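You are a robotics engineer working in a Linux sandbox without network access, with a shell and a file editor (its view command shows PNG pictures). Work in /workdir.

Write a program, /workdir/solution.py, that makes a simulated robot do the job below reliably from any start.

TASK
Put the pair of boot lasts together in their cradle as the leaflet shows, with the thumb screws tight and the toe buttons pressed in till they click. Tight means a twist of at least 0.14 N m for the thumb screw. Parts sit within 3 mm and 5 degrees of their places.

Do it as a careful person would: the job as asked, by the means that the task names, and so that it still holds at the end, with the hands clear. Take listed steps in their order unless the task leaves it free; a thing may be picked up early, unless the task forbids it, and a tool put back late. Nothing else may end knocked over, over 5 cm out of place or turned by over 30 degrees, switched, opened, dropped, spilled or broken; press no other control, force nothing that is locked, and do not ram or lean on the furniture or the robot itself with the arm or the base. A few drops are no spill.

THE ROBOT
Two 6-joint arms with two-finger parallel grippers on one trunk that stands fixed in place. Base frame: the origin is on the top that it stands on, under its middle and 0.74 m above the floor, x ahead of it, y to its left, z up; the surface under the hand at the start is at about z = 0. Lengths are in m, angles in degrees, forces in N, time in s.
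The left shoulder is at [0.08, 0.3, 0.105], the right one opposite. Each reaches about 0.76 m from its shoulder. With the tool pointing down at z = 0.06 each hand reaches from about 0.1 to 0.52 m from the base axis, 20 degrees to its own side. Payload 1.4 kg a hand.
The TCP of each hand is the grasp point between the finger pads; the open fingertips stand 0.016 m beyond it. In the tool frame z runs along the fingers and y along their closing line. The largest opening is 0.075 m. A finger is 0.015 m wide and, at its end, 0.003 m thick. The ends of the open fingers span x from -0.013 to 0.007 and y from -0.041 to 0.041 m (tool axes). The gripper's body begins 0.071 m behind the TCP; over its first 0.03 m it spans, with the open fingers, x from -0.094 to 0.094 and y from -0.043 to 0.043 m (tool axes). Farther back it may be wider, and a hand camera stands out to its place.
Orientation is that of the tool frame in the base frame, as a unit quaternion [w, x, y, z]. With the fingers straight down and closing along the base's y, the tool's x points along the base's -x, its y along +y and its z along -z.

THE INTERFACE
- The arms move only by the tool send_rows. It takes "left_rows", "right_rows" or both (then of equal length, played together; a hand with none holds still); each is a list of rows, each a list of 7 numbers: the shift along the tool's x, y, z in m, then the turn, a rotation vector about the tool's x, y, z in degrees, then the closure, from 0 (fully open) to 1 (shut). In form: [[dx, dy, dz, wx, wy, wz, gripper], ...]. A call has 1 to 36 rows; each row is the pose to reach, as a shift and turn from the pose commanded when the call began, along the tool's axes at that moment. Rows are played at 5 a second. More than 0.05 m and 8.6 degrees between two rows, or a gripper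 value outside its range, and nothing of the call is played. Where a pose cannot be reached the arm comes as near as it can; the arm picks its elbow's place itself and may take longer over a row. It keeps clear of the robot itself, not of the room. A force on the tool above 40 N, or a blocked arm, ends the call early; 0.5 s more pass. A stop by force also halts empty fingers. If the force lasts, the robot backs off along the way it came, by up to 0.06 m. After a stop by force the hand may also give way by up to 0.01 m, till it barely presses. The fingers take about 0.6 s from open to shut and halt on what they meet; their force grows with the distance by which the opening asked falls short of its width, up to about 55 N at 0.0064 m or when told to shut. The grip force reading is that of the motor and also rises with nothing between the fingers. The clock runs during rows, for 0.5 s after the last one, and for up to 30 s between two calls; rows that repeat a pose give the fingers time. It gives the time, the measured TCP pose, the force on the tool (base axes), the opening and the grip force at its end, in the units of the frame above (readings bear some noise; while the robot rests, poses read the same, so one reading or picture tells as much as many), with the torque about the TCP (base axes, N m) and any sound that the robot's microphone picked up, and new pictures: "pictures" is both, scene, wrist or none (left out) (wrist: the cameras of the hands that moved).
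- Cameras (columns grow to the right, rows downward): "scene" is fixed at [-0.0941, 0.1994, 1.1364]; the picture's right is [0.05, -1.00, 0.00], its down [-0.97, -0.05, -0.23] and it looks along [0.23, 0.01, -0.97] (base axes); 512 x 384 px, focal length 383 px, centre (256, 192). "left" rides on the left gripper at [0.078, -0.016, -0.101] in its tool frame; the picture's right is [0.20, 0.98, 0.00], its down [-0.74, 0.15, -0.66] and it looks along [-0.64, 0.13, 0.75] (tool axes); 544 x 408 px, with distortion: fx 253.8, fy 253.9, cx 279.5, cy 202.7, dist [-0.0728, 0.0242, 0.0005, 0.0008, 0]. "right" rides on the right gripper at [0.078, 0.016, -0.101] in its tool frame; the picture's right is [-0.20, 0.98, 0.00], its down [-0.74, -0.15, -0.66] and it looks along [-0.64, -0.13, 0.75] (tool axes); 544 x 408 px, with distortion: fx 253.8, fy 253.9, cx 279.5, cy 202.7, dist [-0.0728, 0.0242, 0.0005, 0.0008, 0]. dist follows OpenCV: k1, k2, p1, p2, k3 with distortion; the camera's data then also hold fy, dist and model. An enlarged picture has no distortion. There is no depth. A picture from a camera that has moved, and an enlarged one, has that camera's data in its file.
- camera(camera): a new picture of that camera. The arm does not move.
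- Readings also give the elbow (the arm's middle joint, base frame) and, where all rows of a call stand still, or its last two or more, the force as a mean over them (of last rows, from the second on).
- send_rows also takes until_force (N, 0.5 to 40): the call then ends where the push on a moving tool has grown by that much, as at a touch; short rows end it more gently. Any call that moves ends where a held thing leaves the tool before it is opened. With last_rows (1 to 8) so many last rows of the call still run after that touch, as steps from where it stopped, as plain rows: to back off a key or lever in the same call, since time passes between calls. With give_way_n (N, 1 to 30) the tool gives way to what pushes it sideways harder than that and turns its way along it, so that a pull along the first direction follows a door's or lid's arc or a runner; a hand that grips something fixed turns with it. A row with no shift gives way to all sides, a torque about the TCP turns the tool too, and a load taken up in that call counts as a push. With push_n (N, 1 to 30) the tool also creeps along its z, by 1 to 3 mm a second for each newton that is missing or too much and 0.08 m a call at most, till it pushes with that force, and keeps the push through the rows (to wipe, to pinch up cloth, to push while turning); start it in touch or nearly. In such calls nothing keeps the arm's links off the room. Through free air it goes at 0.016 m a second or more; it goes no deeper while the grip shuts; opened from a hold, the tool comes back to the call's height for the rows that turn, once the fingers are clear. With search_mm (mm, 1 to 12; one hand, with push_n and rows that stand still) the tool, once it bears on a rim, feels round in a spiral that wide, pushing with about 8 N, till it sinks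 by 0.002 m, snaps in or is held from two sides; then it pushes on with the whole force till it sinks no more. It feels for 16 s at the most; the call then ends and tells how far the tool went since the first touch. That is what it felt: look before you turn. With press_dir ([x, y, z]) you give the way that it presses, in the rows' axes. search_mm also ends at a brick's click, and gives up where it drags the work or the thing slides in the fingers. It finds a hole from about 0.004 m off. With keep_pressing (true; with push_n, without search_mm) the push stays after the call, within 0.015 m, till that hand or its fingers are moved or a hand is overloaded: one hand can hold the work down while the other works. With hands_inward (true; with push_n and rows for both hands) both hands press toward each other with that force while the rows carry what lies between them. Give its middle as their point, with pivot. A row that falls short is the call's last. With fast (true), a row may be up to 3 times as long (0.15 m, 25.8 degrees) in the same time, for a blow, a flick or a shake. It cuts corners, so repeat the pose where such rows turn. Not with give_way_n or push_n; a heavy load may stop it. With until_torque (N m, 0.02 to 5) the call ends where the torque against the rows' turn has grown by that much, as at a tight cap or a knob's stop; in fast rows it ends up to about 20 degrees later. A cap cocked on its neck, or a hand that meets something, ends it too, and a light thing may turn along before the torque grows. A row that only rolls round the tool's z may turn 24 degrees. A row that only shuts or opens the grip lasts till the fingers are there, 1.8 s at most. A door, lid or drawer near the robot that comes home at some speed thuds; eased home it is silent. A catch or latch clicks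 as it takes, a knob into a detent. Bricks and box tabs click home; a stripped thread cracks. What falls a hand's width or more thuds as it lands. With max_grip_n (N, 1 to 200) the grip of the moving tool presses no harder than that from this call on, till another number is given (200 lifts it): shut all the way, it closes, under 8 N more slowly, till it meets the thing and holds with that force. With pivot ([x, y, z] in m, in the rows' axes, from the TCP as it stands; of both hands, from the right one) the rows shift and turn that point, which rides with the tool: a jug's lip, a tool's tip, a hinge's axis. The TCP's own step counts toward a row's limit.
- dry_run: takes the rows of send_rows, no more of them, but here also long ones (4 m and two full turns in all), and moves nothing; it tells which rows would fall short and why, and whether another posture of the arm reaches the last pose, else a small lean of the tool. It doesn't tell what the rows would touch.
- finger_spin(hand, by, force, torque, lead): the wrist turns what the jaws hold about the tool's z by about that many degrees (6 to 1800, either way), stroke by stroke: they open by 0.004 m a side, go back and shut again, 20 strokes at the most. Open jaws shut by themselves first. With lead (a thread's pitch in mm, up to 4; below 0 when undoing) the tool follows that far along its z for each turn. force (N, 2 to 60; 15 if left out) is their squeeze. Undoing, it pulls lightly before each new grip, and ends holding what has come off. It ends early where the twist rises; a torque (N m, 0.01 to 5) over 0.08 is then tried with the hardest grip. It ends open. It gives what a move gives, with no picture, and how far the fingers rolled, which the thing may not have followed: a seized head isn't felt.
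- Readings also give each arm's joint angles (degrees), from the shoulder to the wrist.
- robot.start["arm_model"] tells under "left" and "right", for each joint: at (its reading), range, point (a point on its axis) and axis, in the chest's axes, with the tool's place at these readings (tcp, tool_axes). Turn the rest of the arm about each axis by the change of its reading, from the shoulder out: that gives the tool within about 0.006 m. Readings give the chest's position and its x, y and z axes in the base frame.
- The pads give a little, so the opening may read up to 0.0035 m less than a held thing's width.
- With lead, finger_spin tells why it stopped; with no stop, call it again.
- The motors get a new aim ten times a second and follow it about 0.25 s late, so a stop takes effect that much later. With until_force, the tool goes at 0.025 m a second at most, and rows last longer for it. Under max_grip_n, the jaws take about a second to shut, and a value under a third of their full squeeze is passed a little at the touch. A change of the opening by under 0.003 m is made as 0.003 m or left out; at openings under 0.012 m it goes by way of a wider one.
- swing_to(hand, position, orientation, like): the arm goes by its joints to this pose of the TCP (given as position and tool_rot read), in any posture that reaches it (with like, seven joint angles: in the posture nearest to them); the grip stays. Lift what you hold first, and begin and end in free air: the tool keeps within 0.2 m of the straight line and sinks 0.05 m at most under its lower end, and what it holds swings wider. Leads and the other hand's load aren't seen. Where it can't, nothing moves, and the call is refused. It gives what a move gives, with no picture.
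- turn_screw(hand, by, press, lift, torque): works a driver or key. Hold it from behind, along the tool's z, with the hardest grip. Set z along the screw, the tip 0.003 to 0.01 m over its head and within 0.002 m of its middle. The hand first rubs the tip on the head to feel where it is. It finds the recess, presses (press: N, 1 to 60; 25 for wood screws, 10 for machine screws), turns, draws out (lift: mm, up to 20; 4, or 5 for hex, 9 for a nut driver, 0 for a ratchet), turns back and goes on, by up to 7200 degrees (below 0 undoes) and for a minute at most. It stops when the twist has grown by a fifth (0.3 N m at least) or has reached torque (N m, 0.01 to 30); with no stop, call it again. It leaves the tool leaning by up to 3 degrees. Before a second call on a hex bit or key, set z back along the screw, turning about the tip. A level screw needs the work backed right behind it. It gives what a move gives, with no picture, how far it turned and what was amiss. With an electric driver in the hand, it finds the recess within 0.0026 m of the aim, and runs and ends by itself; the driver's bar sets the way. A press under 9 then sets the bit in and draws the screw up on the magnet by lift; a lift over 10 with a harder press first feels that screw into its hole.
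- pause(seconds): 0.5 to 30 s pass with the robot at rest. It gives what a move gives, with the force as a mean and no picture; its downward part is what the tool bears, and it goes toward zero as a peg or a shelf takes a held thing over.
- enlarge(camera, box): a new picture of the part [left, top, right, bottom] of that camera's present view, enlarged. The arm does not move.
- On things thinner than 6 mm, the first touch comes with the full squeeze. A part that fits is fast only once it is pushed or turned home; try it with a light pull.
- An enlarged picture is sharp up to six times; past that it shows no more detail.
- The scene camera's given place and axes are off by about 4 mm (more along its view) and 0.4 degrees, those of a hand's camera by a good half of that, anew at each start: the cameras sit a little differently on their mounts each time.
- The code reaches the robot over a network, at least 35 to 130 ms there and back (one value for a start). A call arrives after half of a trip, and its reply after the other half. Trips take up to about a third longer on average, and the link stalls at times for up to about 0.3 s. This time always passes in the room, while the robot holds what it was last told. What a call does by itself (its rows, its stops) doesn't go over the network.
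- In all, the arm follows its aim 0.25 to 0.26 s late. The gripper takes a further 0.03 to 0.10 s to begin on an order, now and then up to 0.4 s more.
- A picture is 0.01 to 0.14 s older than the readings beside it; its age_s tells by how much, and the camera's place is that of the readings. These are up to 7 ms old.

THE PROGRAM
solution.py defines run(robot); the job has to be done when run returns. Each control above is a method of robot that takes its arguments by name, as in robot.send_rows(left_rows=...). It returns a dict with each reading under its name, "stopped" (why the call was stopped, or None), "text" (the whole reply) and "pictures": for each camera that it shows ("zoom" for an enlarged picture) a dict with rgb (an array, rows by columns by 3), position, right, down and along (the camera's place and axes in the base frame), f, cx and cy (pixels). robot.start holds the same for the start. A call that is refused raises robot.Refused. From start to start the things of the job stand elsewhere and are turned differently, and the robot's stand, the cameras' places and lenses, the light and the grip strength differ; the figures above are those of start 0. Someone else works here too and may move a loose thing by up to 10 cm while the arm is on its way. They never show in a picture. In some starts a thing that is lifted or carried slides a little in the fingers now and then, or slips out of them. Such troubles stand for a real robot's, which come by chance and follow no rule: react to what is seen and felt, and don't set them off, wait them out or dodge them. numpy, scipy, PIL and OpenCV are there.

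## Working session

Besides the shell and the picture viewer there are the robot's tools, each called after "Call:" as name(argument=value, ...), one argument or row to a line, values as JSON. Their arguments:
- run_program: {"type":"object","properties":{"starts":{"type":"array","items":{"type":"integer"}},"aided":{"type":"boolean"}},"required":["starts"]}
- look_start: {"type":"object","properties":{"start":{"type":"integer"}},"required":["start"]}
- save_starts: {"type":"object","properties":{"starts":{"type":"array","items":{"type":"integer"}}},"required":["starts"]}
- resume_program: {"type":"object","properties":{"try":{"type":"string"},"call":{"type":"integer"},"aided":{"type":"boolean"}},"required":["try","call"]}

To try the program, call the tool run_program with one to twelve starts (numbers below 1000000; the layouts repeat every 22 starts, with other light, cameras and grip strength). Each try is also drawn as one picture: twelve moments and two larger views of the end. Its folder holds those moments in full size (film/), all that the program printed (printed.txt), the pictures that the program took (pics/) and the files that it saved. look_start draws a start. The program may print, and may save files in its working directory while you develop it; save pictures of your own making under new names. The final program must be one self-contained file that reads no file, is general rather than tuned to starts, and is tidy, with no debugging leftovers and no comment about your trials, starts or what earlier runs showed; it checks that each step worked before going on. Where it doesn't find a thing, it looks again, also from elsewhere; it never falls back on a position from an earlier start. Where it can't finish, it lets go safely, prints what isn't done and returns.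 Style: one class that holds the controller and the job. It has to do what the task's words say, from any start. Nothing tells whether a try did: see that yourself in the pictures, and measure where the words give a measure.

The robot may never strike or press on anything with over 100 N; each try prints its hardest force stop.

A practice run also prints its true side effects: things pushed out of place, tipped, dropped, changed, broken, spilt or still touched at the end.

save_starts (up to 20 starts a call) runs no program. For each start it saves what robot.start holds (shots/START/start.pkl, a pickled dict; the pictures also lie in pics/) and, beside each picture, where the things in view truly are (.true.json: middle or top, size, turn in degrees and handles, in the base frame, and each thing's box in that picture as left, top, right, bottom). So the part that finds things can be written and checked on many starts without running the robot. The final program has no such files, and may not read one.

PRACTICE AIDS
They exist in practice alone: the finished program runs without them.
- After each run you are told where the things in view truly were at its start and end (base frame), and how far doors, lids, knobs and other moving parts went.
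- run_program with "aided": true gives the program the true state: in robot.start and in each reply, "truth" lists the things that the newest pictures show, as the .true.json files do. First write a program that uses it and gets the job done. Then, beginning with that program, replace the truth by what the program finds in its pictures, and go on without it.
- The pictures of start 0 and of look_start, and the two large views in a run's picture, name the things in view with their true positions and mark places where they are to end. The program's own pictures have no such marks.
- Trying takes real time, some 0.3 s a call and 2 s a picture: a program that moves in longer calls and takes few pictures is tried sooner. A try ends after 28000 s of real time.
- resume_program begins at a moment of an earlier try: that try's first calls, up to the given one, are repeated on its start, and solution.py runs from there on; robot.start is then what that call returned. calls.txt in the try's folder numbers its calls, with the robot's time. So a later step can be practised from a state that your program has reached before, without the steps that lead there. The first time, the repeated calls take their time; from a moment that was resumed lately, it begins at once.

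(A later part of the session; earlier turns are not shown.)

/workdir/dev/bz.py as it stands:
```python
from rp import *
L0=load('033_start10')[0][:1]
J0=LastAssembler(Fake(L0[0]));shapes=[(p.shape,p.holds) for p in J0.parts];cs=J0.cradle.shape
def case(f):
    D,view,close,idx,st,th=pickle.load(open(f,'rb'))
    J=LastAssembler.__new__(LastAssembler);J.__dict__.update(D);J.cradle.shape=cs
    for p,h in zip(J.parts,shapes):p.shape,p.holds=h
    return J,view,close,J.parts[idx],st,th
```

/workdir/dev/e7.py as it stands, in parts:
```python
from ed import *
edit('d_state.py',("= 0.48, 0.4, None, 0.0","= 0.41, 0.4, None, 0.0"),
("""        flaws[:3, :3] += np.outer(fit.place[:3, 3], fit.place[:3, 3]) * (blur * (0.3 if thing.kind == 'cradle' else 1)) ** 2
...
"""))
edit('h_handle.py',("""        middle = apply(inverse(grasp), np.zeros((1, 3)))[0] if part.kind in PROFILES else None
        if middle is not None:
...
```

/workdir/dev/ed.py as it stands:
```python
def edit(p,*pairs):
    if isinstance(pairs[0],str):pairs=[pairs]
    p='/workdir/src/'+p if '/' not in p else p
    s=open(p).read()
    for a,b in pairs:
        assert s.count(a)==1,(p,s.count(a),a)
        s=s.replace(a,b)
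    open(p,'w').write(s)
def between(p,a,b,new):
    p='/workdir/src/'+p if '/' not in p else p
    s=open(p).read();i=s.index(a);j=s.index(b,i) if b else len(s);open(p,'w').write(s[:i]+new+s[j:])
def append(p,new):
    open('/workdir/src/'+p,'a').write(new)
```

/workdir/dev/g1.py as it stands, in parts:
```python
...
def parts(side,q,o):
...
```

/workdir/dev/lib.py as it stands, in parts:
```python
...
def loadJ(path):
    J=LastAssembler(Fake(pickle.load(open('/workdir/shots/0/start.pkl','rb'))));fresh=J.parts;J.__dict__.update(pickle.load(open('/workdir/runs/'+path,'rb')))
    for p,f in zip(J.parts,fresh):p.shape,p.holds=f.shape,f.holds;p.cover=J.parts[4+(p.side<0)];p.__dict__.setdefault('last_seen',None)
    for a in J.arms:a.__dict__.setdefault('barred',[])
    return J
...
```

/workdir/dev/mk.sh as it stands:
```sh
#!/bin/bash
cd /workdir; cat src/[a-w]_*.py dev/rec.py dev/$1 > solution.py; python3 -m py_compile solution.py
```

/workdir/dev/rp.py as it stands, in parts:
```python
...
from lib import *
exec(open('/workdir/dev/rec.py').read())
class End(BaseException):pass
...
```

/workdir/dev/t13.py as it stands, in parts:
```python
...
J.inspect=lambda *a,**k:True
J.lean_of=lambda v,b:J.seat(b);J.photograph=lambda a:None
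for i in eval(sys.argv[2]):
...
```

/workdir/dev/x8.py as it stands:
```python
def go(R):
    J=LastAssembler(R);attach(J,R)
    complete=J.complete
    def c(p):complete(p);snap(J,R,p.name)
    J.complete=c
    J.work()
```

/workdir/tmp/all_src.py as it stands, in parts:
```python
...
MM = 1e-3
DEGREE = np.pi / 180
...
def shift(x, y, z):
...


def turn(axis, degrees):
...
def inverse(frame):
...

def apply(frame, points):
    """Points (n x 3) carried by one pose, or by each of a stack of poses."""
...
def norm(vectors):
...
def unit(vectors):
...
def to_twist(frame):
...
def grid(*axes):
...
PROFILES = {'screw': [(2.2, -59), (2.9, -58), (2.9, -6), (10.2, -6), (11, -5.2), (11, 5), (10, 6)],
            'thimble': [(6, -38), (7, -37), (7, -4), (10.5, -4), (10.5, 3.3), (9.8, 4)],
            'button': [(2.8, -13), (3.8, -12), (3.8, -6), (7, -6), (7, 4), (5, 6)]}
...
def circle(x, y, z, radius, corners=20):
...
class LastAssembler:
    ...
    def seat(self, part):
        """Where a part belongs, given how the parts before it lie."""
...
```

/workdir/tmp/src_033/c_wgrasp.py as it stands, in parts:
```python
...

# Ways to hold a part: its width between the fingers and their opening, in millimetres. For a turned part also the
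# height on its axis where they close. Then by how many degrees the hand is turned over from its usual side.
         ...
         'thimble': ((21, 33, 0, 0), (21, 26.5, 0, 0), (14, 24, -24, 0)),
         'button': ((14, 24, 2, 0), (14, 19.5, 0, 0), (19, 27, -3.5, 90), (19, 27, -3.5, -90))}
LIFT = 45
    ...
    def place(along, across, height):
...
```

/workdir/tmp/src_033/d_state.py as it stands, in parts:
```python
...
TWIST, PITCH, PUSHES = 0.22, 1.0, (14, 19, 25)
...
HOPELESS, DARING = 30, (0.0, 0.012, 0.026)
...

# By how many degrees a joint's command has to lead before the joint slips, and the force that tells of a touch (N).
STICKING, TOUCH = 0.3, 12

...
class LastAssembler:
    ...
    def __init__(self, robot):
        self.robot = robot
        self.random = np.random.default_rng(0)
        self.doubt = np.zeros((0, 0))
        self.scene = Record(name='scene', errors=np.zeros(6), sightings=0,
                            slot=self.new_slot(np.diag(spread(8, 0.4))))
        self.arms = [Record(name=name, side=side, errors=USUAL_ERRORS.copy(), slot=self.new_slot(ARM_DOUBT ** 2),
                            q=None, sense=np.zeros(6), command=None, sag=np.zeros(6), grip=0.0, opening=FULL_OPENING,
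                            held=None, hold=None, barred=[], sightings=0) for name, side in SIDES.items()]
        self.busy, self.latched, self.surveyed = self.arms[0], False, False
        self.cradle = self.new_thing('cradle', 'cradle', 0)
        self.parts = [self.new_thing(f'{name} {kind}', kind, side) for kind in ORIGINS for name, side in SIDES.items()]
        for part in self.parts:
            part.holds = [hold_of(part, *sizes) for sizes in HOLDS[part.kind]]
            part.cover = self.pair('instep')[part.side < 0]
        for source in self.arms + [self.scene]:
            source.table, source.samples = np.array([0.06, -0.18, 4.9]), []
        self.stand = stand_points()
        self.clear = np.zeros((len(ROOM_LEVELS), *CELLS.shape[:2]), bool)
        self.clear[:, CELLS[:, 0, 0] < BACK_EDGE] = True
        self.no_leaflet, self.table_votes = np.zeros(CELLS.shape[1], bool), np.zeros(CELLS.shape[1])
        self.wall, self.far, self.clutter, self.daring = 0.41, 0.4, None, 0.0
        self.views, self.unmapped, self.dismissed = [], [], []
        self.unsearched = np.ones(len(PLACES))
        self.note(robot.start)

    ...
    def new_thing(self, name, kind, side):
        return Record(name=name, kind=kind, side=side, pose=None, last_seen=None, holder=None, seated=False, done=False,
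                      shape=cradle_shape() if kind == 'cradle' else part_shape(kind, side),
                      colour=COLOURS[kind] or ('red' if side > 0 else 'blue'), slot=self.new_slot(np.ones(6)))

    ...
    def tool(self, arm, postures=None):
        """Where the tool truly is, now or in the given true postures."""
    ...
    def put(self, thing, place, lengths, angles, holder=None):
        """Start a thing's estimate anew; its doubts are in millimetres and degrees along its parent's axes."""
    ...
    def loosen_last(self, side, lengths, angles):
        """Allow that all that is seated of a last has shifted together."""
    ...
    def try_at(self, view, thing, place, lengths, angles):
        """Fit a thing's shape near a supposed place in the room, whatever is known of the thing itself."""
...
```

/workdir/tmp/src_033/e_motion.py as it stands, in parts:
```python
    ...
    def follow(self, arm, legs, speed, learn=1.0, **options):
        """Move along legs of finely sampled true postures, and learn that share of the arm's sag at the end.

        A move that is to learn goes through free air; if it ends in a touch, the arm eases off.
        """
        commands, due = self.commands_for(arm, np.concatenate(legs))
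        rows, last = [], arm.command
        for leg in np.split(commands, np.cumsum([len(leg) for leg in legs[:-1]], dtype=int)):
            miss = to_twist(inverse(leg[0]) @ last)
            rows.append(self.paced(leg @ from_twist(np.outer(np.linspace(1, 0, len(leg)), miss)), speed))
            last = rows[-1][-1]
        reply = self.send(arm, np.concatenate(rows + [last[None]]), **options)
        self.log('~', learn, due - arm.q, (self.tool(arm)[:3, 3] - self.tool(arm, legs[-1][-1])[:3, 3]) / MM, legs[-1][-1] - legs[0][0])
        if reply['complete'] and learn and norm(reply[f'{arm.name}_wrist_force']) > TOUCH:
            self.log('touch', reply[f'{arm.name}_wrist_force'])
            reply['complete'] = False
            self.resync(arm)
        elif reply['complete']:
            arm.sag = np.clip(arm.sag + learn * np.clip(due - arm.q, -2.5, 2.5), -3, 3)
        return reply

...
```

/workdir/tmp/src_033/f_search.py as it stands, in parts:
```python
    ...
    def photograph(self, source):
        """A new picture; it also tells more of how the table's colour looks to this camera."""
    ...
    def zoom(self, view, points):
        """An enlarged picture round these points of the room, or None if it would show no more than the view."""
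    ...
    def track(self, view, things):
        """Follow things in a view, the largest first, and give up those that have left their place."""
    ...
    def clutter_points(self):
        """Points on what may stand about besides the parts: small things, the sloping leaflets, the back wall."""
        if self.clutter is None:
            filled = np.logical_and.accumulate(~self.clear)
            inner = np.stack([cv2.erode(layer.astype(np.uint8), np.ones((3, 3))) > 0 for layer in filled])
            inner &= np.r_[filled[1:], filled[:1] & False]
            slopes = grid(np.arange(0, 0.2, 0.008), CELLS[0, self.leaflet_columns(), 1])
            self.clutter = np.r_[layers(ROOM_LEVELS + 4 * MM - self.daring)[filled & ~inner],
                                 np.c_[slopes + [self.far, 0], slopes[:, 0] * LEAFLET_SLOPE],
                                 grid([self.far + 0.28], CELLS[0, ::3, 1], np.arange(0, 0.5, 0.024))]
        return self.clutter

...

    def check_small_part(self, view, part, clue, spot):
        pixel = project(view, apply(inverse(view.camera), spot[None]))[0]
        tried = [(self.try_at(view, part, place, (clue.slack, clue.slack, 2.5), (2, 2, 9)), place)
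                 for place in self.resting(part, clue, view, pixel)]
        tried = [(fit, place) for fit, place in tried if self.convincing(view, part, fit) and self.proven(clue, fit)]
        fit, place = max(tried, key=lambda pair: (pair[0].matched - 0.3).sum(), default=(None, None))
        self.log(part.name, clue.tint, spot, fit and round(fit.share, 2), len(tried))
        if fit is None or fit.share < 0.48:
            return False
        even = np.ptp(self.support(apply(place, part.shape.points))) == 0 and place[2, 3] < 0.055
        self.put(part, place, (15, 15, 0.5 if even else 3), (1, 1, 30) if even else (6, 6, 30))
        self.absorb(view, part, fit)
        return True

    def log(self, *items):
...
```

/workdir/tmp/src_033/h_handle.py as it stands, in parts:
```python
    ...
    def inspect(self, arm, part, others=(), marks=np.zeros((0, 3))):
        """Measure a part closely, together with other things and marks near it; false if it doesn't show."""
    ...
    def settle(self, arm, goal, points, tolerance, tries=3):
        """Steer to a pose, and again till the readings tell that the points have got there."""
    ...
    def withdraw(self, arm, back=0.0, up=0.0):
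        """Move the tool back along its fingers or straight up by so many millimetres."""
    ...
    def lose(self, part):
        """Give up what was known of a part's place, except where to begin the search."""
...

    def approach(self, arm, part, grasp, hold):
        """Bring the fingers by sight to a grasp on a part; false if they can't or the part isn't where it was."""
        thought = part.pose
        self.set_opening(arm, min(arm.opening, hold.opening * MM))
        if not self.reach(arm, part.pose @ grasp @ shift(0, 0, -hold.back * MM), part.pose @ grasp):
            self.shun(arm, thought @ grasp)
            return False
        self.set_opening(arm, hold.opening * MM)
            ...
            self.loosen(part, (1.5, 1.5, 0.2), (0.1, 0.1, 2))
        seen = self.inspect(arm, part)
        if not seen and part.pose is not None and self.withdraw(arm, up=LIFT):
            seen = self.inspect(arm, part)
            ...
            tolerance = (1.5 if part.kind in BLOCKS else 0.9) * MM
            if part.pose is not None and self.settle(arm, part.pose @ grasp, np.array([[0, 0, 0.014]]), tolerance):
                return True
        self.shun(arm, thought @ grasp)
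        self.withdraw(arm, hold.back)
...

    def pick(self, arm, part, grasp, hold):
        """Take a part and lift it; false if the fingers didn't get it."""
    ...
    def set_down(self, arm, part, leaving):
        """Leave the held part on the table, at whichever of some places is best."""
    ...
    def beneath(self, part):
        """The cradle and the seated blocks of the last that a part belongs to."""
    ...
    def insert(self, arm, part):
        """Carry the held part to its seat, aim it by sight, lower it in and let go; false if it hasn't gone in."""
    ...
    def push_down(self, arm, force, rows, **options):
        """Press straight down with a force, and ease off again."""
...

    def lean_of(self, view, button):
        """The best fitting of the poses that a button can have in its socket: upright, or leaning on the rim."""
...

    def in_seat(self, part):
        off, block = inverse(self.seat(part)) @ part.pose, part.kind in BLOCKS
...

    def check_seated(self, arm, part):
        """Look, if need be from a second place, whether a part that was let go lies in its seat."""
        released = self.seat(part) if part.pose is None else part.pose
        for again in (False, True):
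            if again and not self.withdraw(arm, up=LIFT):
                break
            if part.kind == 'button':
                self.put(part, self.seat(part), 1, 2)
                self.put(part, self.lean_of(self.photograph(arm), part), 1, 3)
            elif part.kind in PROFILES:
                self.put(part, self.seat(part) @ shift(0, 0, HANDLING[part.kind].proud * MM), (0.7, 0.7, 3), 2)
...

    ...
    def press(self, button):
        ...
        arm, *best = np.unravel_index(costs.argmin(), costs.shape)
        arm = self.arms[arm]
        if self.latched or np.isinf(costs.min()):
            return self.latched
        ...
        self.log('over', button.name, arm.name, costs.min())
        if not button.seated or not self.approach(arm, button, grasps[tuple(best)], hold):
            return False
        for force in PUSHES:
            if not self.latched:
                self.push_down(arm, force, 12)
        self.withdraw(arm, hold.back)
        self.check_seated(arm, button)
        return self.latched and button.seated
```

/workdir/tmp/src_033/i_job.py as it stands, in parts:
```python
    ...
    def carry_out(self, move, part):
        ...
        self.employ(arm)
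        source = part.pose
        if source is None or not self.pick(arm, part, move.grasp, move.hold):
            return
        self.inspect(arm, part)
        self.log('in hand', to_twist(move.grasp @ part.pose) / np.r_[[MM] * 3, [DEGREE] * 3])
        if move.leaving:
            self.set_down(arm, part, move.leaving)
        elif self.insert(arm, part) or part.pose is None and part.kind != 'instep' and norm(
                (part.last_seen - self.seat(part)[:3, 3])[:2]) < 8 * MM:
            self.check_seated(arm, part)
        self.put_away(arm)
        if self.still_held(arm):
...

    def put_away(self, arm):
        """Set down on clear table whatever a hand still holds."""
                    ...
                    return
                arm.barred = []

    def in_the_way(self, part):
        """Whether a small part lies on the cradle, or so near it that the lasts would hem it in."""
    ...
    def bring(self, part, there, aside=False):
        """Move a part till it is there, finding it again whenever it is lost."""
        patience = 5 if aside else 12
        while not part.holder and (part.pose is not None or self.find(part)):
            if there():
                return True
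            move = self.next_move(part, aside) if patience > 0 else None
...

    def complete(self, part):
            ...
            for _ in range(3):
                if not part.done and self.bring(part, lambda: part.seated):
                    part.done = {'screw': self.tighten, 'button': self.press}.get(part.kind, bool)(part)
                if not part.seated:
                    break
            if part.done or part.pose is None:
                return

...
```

```bash
cd /workdir/dev; cat > e.py <<'EOF'
from ed import *
# 1 button direction
edit('d_state.py',('''last_seen=None, holder=None, seated=False, done=False,
                      shape=''','''last_seen=None, holder=None, seated=False, done=False,
                      endwise=False, shape='''),
 ("held=None, hold=None, barred=[], sightings=0)","load=0.0, held=None, hold=None, barred=[], sightings=0)"),
 ("self.views, self.unmapped, self.dismissed = [], [], []","self.views, self.unmapped, self.dismissed, self.snags = [], [], [], []"),
 ('''# By how many degrees a joint's command has to lead before the joint slips, and the force that tells of a touch (N).
STICKING, TOUCH = 0.3, 12''','''# By how many degrees a joint's command has to lead before the joint slips.
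STICKING = 0.3

# The forces (N) that tell of a touch: near something that the map shows, and anywhere.
LIGHT_TOUCH, TOUCH = 7, 12'''))
edit('f_search.py',('''        if fit is None or fit.share < 0.48:
            return False
        even =''','''        if fit is None or fit.share < 0.48:
            return False
        sideways = abs(unit(fit.place[:3, 3]) @ fit.place[:3, 2]) < 0.7
        part.endwise = part.kind == 'button' and abs(place[2, 2]) < 0.5 and not sideways
        if part.endwise and part.last_seen is not None:
            return True
        even ='''),
 ('''    def check_small_part(self, view, part, clue, spot):
''','''    def check_small_part(self, view, part, clue, spot):
        """Whether a small part is at a spot. A button that is seen from an end doesn't show which way it points."""
'''),
 ('''                                 np.c_[slopes + [self.far, 0]''','''                                 np.reshape(self.snags, (-1, 3)) - [0, 0, self.daring],
                                 np.c_[slopes + [self.far, 0]'''))
edit('e_motion.py',('''        if reply['complete'] and learn and norm(reply[f'{arm.name}_wrist_force']) > TOUCH:''','''        arm.load = norm(reply[f'{arm.name}_wrist_force'])
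        if reply['complete'] and learn and arm.load > TOUCH:'''))
edit('i_job.py',('''        patience = 5 if aside else 12
''','''        patience = 5 if aside else 12
        if part.endwise:
            self.lose(part)
'''),
 ('''        source = part.pose
        if source is None or not self.pick(arm, part, move.grasp, move.hold):
            return
        self.inspect(arm, part)
        self.log('in hand', to_twist(move.grasp @ part.pose) / np.r_[[MM] * 3, [DEGREE] * 3])
        if move.leaving:
            self.set_down(arm, part, move.leaving)
        elif self.insert(arm, part) or part.pose is None and part.kind != 'instep' and norm(
                (part.last_seen - self.seat(part)[:3, 3])[:2]) < 8 * MM:
            self.check_seated(arm, part)
''','''        source, inserted = part.pose, False
        if source is not None and self.pick(arm, part, move.grasp, move.hold):
            self.inspect(arm, part)
            self.log('in hand', to_twist(move.grasp @ part.pose) / np.r_[[MM] * 3, [DEGREE] * 3])
            if move.leaving:
                self.set_down(arm, part, move.leaving)
            else:
                inserted = self.insert(arm, part)
        if inserted or part.pose is None and part.kind != 'instep' and norm(
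                (part.last_seen - self.seat(part)[:3, 3])[:2]) < 10 * MM:
            self.check_seated(arm, part)
'''),
 ('''                arm.barred = []
                self.put_away(arm)
            if any''','''                arm.barred, self.snags = [], []
                self.put_away(arm)
            if any'''),
 ('''                if not part.done and self.bring(part, lambda: part.seated):
                    part.done = {'screw': self.tighten, 'button': self.press}.get(part.kind, bool)(part)
                if not part.seated:
                    break
''','''                if part.done or not self.bring(part, lambda: part.seated):
                    break
                part.done = {'screw': self.tighten, 'button': self.press}.get(part.kind, bool)(part)
'''))
between('h_handle.py','    def lean_of(','    def in_seat(','''    def check_button(self, arm, button, benefit=1.5):
        """Look how a button lies in its socket: upright, which gets the benefit of the doubt, leaning or overturned."""
        self.loosen_last(button.side, (1.5, 1.5, 0.2), (0.1, 0.1, 0.5))
        self.put(button, self.seat(button), 1, 2)
        view = self.photograph(arm)
        self.track(view, self.beneath(button))
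        close = self.zoom(view, apply(self.seat(button), 1.6 * button.shape.sparse))
        if close:
            self.track(close, self.beneath(button)[1:2])
        askew = np.stack([shift(out * MM, 0, up * MM) @ turn(Y, tilt) for out, up, tilt in BUTTON_ASKEW])
        places = self.seat(button) @ np.r_[turn(X, [0, 180]), np.concatenate(turn(Z, np.arange(0, 360, 30))[:, None] @ askew)]
        fits = [self.try_at(close or view, button, place, 1, 4 if index else 1.5) for index, place in enumerate(places)]
        scores = np.array([(fit.matched - 0.3).sum() / np.sqrt(fit.count) if fit else -9 for fit in fits])
        self.log('lean', scores[:2], scores[2::2].max(), scores[3::2].max())
        scores[0] += benefit
        self.put(button, places[scores.argmax()], 1, 3)
        button.seated = scores.argmax() == 0

''')
edit('h_handle.py',('''        released = self.seat(part) if part.pose is None else part.pose
''','''        if part.kind == 'button':
            return self.check_button(arm, part)
        released = self.seat(part) if part.pose is None else part.pose
'''),
('''            if part.kind == 'button':
                self.put(part, self.seat(part), 1, 2)
                self.put(part, self.lean_of(self.photograph(arm), part), 1, 3)
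            elif part.kind in PROFILES:''','''            if part.kind in PROFILES:'''),
('''        for force in PUSHES:
            if not self.latched:
                self.push_down(arm, force, 12)
        self.withdraw(arm, hold.back)
        self.check_seated(arm, button)
        return self.latched and button.seated''','''        for force in PUSHES:
            if not self.latched:
                self.push_down(arm, force, 12)
        proud = (self.tool(arm) @ inverse(grasp) - self.seat(button))[2, 3] / MM
        self.log('pressed', self.latched, proud)
        self.withdraw(arm, hold.back)
        if not self.latched and proud < -8:
            self.lose(button)
        elif not self.latched:
            self.check_button(arm, button, -9 if proud > 2 else 0)
        return self.latched'''),
('''        arm = self.arms[arm]
        if self.latched or''','''        arm, grasp = self.arms[arm], grasps[tuple(best)]
        if self.latched or'''),
("self.approach(arm, button, grasps[tuple(best)], hold)","self.approach(arm, button, grasp, hold)"),
('''        seen = self.inspect(arm, part)
        if not seen and part.pose is not None and self.withdraw(arm, up=LIFT):''','''        seen = self.inspect(arm, part, self.beneath(part) * part.seated) or part.seated and part.kind == 'button'
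        if not seen and part.pose is not None and self.withdraw(arm, up=LIFT):'''),
('''            if part.pose is not None and self.settle(arm, part.pose @ grasp, np.array([[0, 0, 0.014]]), tolerance):
                return True
''','''            there = part.pose is not None and self.settle(arm, part.pose @ grasp, np.array([[0, 0, 0.014]]), tolerance)
            if not self.snagged(arm) and there:
                return True
'''),
('''    def approach(self''','''    def snagged(self, arm):
        """Whether a fingertip has come down on a thing that the map shows close by; that spot is then avoided."""
        tips = apply(self.tool(arm), grid([1.5 * MM], np.multiply((1, -1), arm.opening / 2 + 2 * MM), [16 * MM]))
        distances = cKDTree(self.clutter_points()[:, :2]).query(tips[:, :2])[0]
        if arm.load < LIGHT_TOUCH or distances.min() > 0.025 or self.daring == DARING[-1]:
            return False
        self.log('snagged', arm.load, tips[distances.argmin()] / MM, distances / MM)
        self.snags += list(tips[distances.argmin()] + circle(0, 0, 0, 3) * MM)
        return True

    def approach(self'''))
edit('c_wgrasp.py',('''# Ways to hold a part:''','''# How a button can lodge in its socket: how far it then lies off its seat, outward and upward, and how it is tilted.
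BUTTON_ASKEW = ((6.1, 2.6, 43), (-1.3, 0.8, 120))

# Ways to hold a part:'''))
edit('/workdir/dev/rec.py',("p.__dict__.setdefault('last_seen',None)","p.__dict__.setdefault('last_seen',None);p.__dict__.setdefault('endwise',False)"),("a.__dict__.setdefault('barred',[])","a.__dict__.setdefault('barred',[]);a.__dict__.setdefault('load',0)"))
edit('/workdir/dev/lib.py',("p.__dict__.setdefault('last_seen',None)","p.__dict__.setdefault('last_seen',None);p.__dict__.setdefault('endwise',False)"),("a.__dict__.setdefault('barred',[])","a.__dict__.setdefault('barred',[]);a.__dict__.setdefault('load',0)"))
EOF
python3 e.py; grep -n "def circle" -A6 ../src/*.py; grep -n "def grid" -A4 ../src/*.py; grep -n "def turn" -A5 ../src/*.py
```

```text
../src/b_shapes.py:67:def circle(x, y, z, radius, corners=20):
../src/b_shapes.py-68-    angles = np.arange(corners) * 2 * np.pi / corners
../src/b_shapes.py-69-    return np.c_[x + radius * np.cos(angles), y + radius * np.sin(angles), np.broadcast_to(z, corners)]
../src/b_shapes.py-70-
../src/b_shapes.py-71-
../src/b_shapes.py-72-def rectangle(x0, x1, y0, y1, z):
../src/b_shapes.py-73-    return np.array([(x0, y0, z), (x1, y0, z), (x1, y1, z), (x0, y1, z)], float)
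../src/a_kin.py:105:def grid(*axes):
../src/a_kin.py-106-    return np.stack(np.meshgrid(*axes, indexing='ij'), -1).reshape(-1, len(axes))
../src/a_kin.py-107-
../src/a_kin.py-108-
../src/a_kin.py-109-def thin(points, cell):
../src/a_kin.py:34:def turn(axis, degrees):
../src/a_kin.py-35-    angle = np.radians(np.asarray(degrees, float))
../src/a_kin.py-36-    i, j = (axis + 1) % 3, (axis + 2) % 3
../src/a_kin.py-37-    out = np.zeros(angle.shape + (4, 4))
../src/a_kin.py-38-    out[..., axis, axis] = out[..., 3, 3] = 1
../src/a_kin.py-39-    out[..., i, i] = out[..., j, j] = np.cos(angle)
--
../src/b_shapes.py:128:def turned_model(kind):
../src/b_shapes.py-129-    body = np.array([circle(0, 0, z, radius) for radius, z in PROFILES[kind]])
../src/b_shapes.py-130-    rims = (0, 3, -1)
../src/b_shapes.py-131-    bore = [closed(circle(0, 0, body[-1, 0, 2], THIMBLE_BORE))] if kind == 'thimble' else []
../src/b_shapes.py-132-    return [body], [closed(body[i]) for i in rims] + bore
../src/b_shapes.py-133-
--
../src/h_handle.py:362:    def turn_down(self, arm, screw, grasps, hold):
../src/h_handle.py-363-        """Turn a screw stroke by stroke: quickly and lightly till it binds, then twice slowly up to the twist."""
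../src/h_handle.py-364-        here, bound, turned, pads = len(grasps) // 2, 0, 0, np.array([[0, 0, 0.013]])
../src/h_handle.py-365-        while turned < 3000:
../src/h_handle.py-366-            firm = bound or turned > 2200
../src/h_handle.py-367-            first = max(0, here - 5) if firm else 0
```

```bash
cd /workdir/dev; cat > e.py <<'EOF'
from ed import *
edit('h_handle.py',("self.inspect(arm, part, self.beneath(part) * part.seated) or","self.inspect(arm, part) or"),
('''        places = self.seat(button) @ np.r_[turn(X, [0, 180]), np.concatenate(turn(Z, np.arange(0, 360, 30))[:, None] @ askew)]
''','''        askew = np.concatenate(turn(Z, np.arange(0, 360, 30))[:, None] @ askew)
        places = self.seat(button) @ np.r_[turn(X, [0, 180]), askew]
'''))
edit('c_wgrasp.py',("(19, 27, -3.5, -90))}","(19, 27, -3.5, -90), (7.6, 13, -10.5, 0))}"))
EOF
python3 e.py; export OMP_NUM_THREADS=1 OPENBLAS_NUM_THREADS=1
cat > t34.py <<'EOF'
from bz import *
print([len(h.grasps) for h in J0.parts[10].holds])
exec(open('rec.py').read().split('def fmt')[1].split('def attach')[0].join(['def fmt','']))
for f in sorted(glob.glob('/workdir/tmp/bz/*.pkl')):
    J,view,close,part,st,th=case(f)
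    if st[0]!='lean_of':continue
    J.photograph=lambda a:view;J.zoom=lambda v,p:close;J.views=[];out=[]
    J.log=lambda *a:out.append(' '.join(map(fmt,a)))
    t=time.time();J.check_button(view.source,part)
    print(f[-20:-4],st[2][:9],part.seated,out[-1],th and th.get('tilt'),round(time.time()-t,1))
EOF
python3 t34.py; sed -i 's/J.lean_of=lambda v,b:J.seat(b);J.photograph=lambda a:None/J.check_button=lambda a,b,*k:(J.put(b,J.seat(b),1,3),setattr(b,"seated",True))/' t13.py; python3 t13.py 030_start6/J_656.pkl '[10]' | tail
```

```text
[288, 288, 288, 288, 60]
033_start10_0696 carry_out True lean [7.4 6.4] 4.84 2.68 0 0.8
033_start10_0713 press True lean [7.6 4.8] 4.25 2.94 0 0.8
033_start10_0770 carry_out True lean [9.4 7.8] 5.1 3.15 0 0.8
033_start10_0788 press True lean [9.3 9.0] 6.62 4.33 0 0.7
033_start13_0847 carry_out True lean [7.1 6.0] 4.69 2.38 0 0.7
033_start13_0852 carry_out True lean [7.2 6.1] 4.44 2.43 0 0.6
033_start13_0868 press True lean [6.0 4.6] 5.3 4.52 0 0.7
033_start13_0903 carry_out True lean [9.0 8.2] 5.12 3.21 0 0.7
033_start13_0919 press True lean [8.9 10.0] 7.52 6.54 0 0.7
033_start16_0638 carry_out True lean [8.1 6.2] 4.77 2.3 0 0.7
033_start16_0654 press True lean [6.0 3.4] 4.37 3.46 0 0.7
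033_start16_0659 press True lean [5.9 3.6] 3.38 2.42 0 0.6
033_start16_0721 carry_out True lean [9.4 8.6] 4.49 2.7 0 0.8
033_start16_0737 press True lean [8.7 7.7] 5.91 3.9 0 0.8
033_start17_0722 carry_out False lean [4.2 6.3] 3.21 3.57 168 0.8
033_start17_0744 press False lean [5.8 10.1] 7.07 4.26 165 0.8
033_start17_0765 press False lean [5.3 8.8] 2.93 3.69 161 0.7
033_start17_0786 press False lean [4.2 7.2] 1.97 2.68 180 0.8
033_start17_0807 press False lean [3.7 6.4] 3.78 3.08 180 0.8
033_start17_0812 press False lean [1.9 7.0] 2.5 3.58 180 0.7
033_start22_0696 carry_out True lean [7.5 6.3] 4.36 3.64 0 0.8
033_start22_0714 press True lean [6.3 3.8] 4.78 3.84 0 0.8
033_start22_0746 carry_out True lean [9.3 8.1] 4.46 3.12 0 0.7
033_start22_0764 press True lean [9.0 9.5] 7.06 4.96 0 0.8
033_start25_0653 carry_out True lean [6.6 3.7] 2.78 2.89 0 0.7
033_start25_0670 press True lean [7.3 5.2] 3.51 3.4 0 0.7
033_start25_0717 carry_out True lean [9.1 8.1] 4.65 2.96 0 0.7
033_start25_0733 press True lean [8.9 9.4] 6.45 7.22 0 0.7
033_start26_1201 carry_out True lean [6.6 2.7] 2.09 3.12 0 0.7
033_start26_1217 press True lean [8.6 9.2] 6.36 6.33 0 0.7
033_start30_0812 carry_out True lean [7.1 5.9] 4 3.38 0 0.7
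033_start30_0817 carry_out True lean [2.2 3.6] 3.33 3.37 0 0.5
033_start30_1086 carry_out True lean [9.4 8.5] 4.97 2.53 0 0.7
033_start30_1102 press True lean [8.7 8.1] 6.19 4.35 0 0.8
7 41 closed left button 0.02 [0.0013 0.0012 0.0028 0.0061 -0.0035 -0.0001]
8 47 in hand [1.3 0.0 2.8 0.0 -0.2 -0.0]
9 81 aim left button True 15.8 
12 93 aim left button True 2.3 
15 102 aim left button True 3.1 
19 116 stage (0 0 -1.5) [-1.9 0.0 -1.5 -9.5 1.8 150.5]
22 128 over left button left 0.185
29 181 pushed 14 snap [249.3 319.9 68.7] (-0.3 -0.5 0.6)
29 181 pressed True -0.863
left button True 3.7795140743255615
```

```bash
cd /workdir/dev; cat > e.py <<'EOF'
from ed import *
edit('h_handle.py',("def check_button(self, arm, button, benefit=1.5):","def check_button(self, arm, button, too_high=False):"),
("scores[0] += benefit","scores[0] += -np.inf if too_high else 1.5"),("self.check_button(arm, button, -9 if proud > 2 else 0)","self.check_button(arm, button, too_high=proud > 2)"))
EOF
python3 e.py; ./mk.sh x8.py; cp -r ../src ../tmp/src_034
```

```text
(no output)
```

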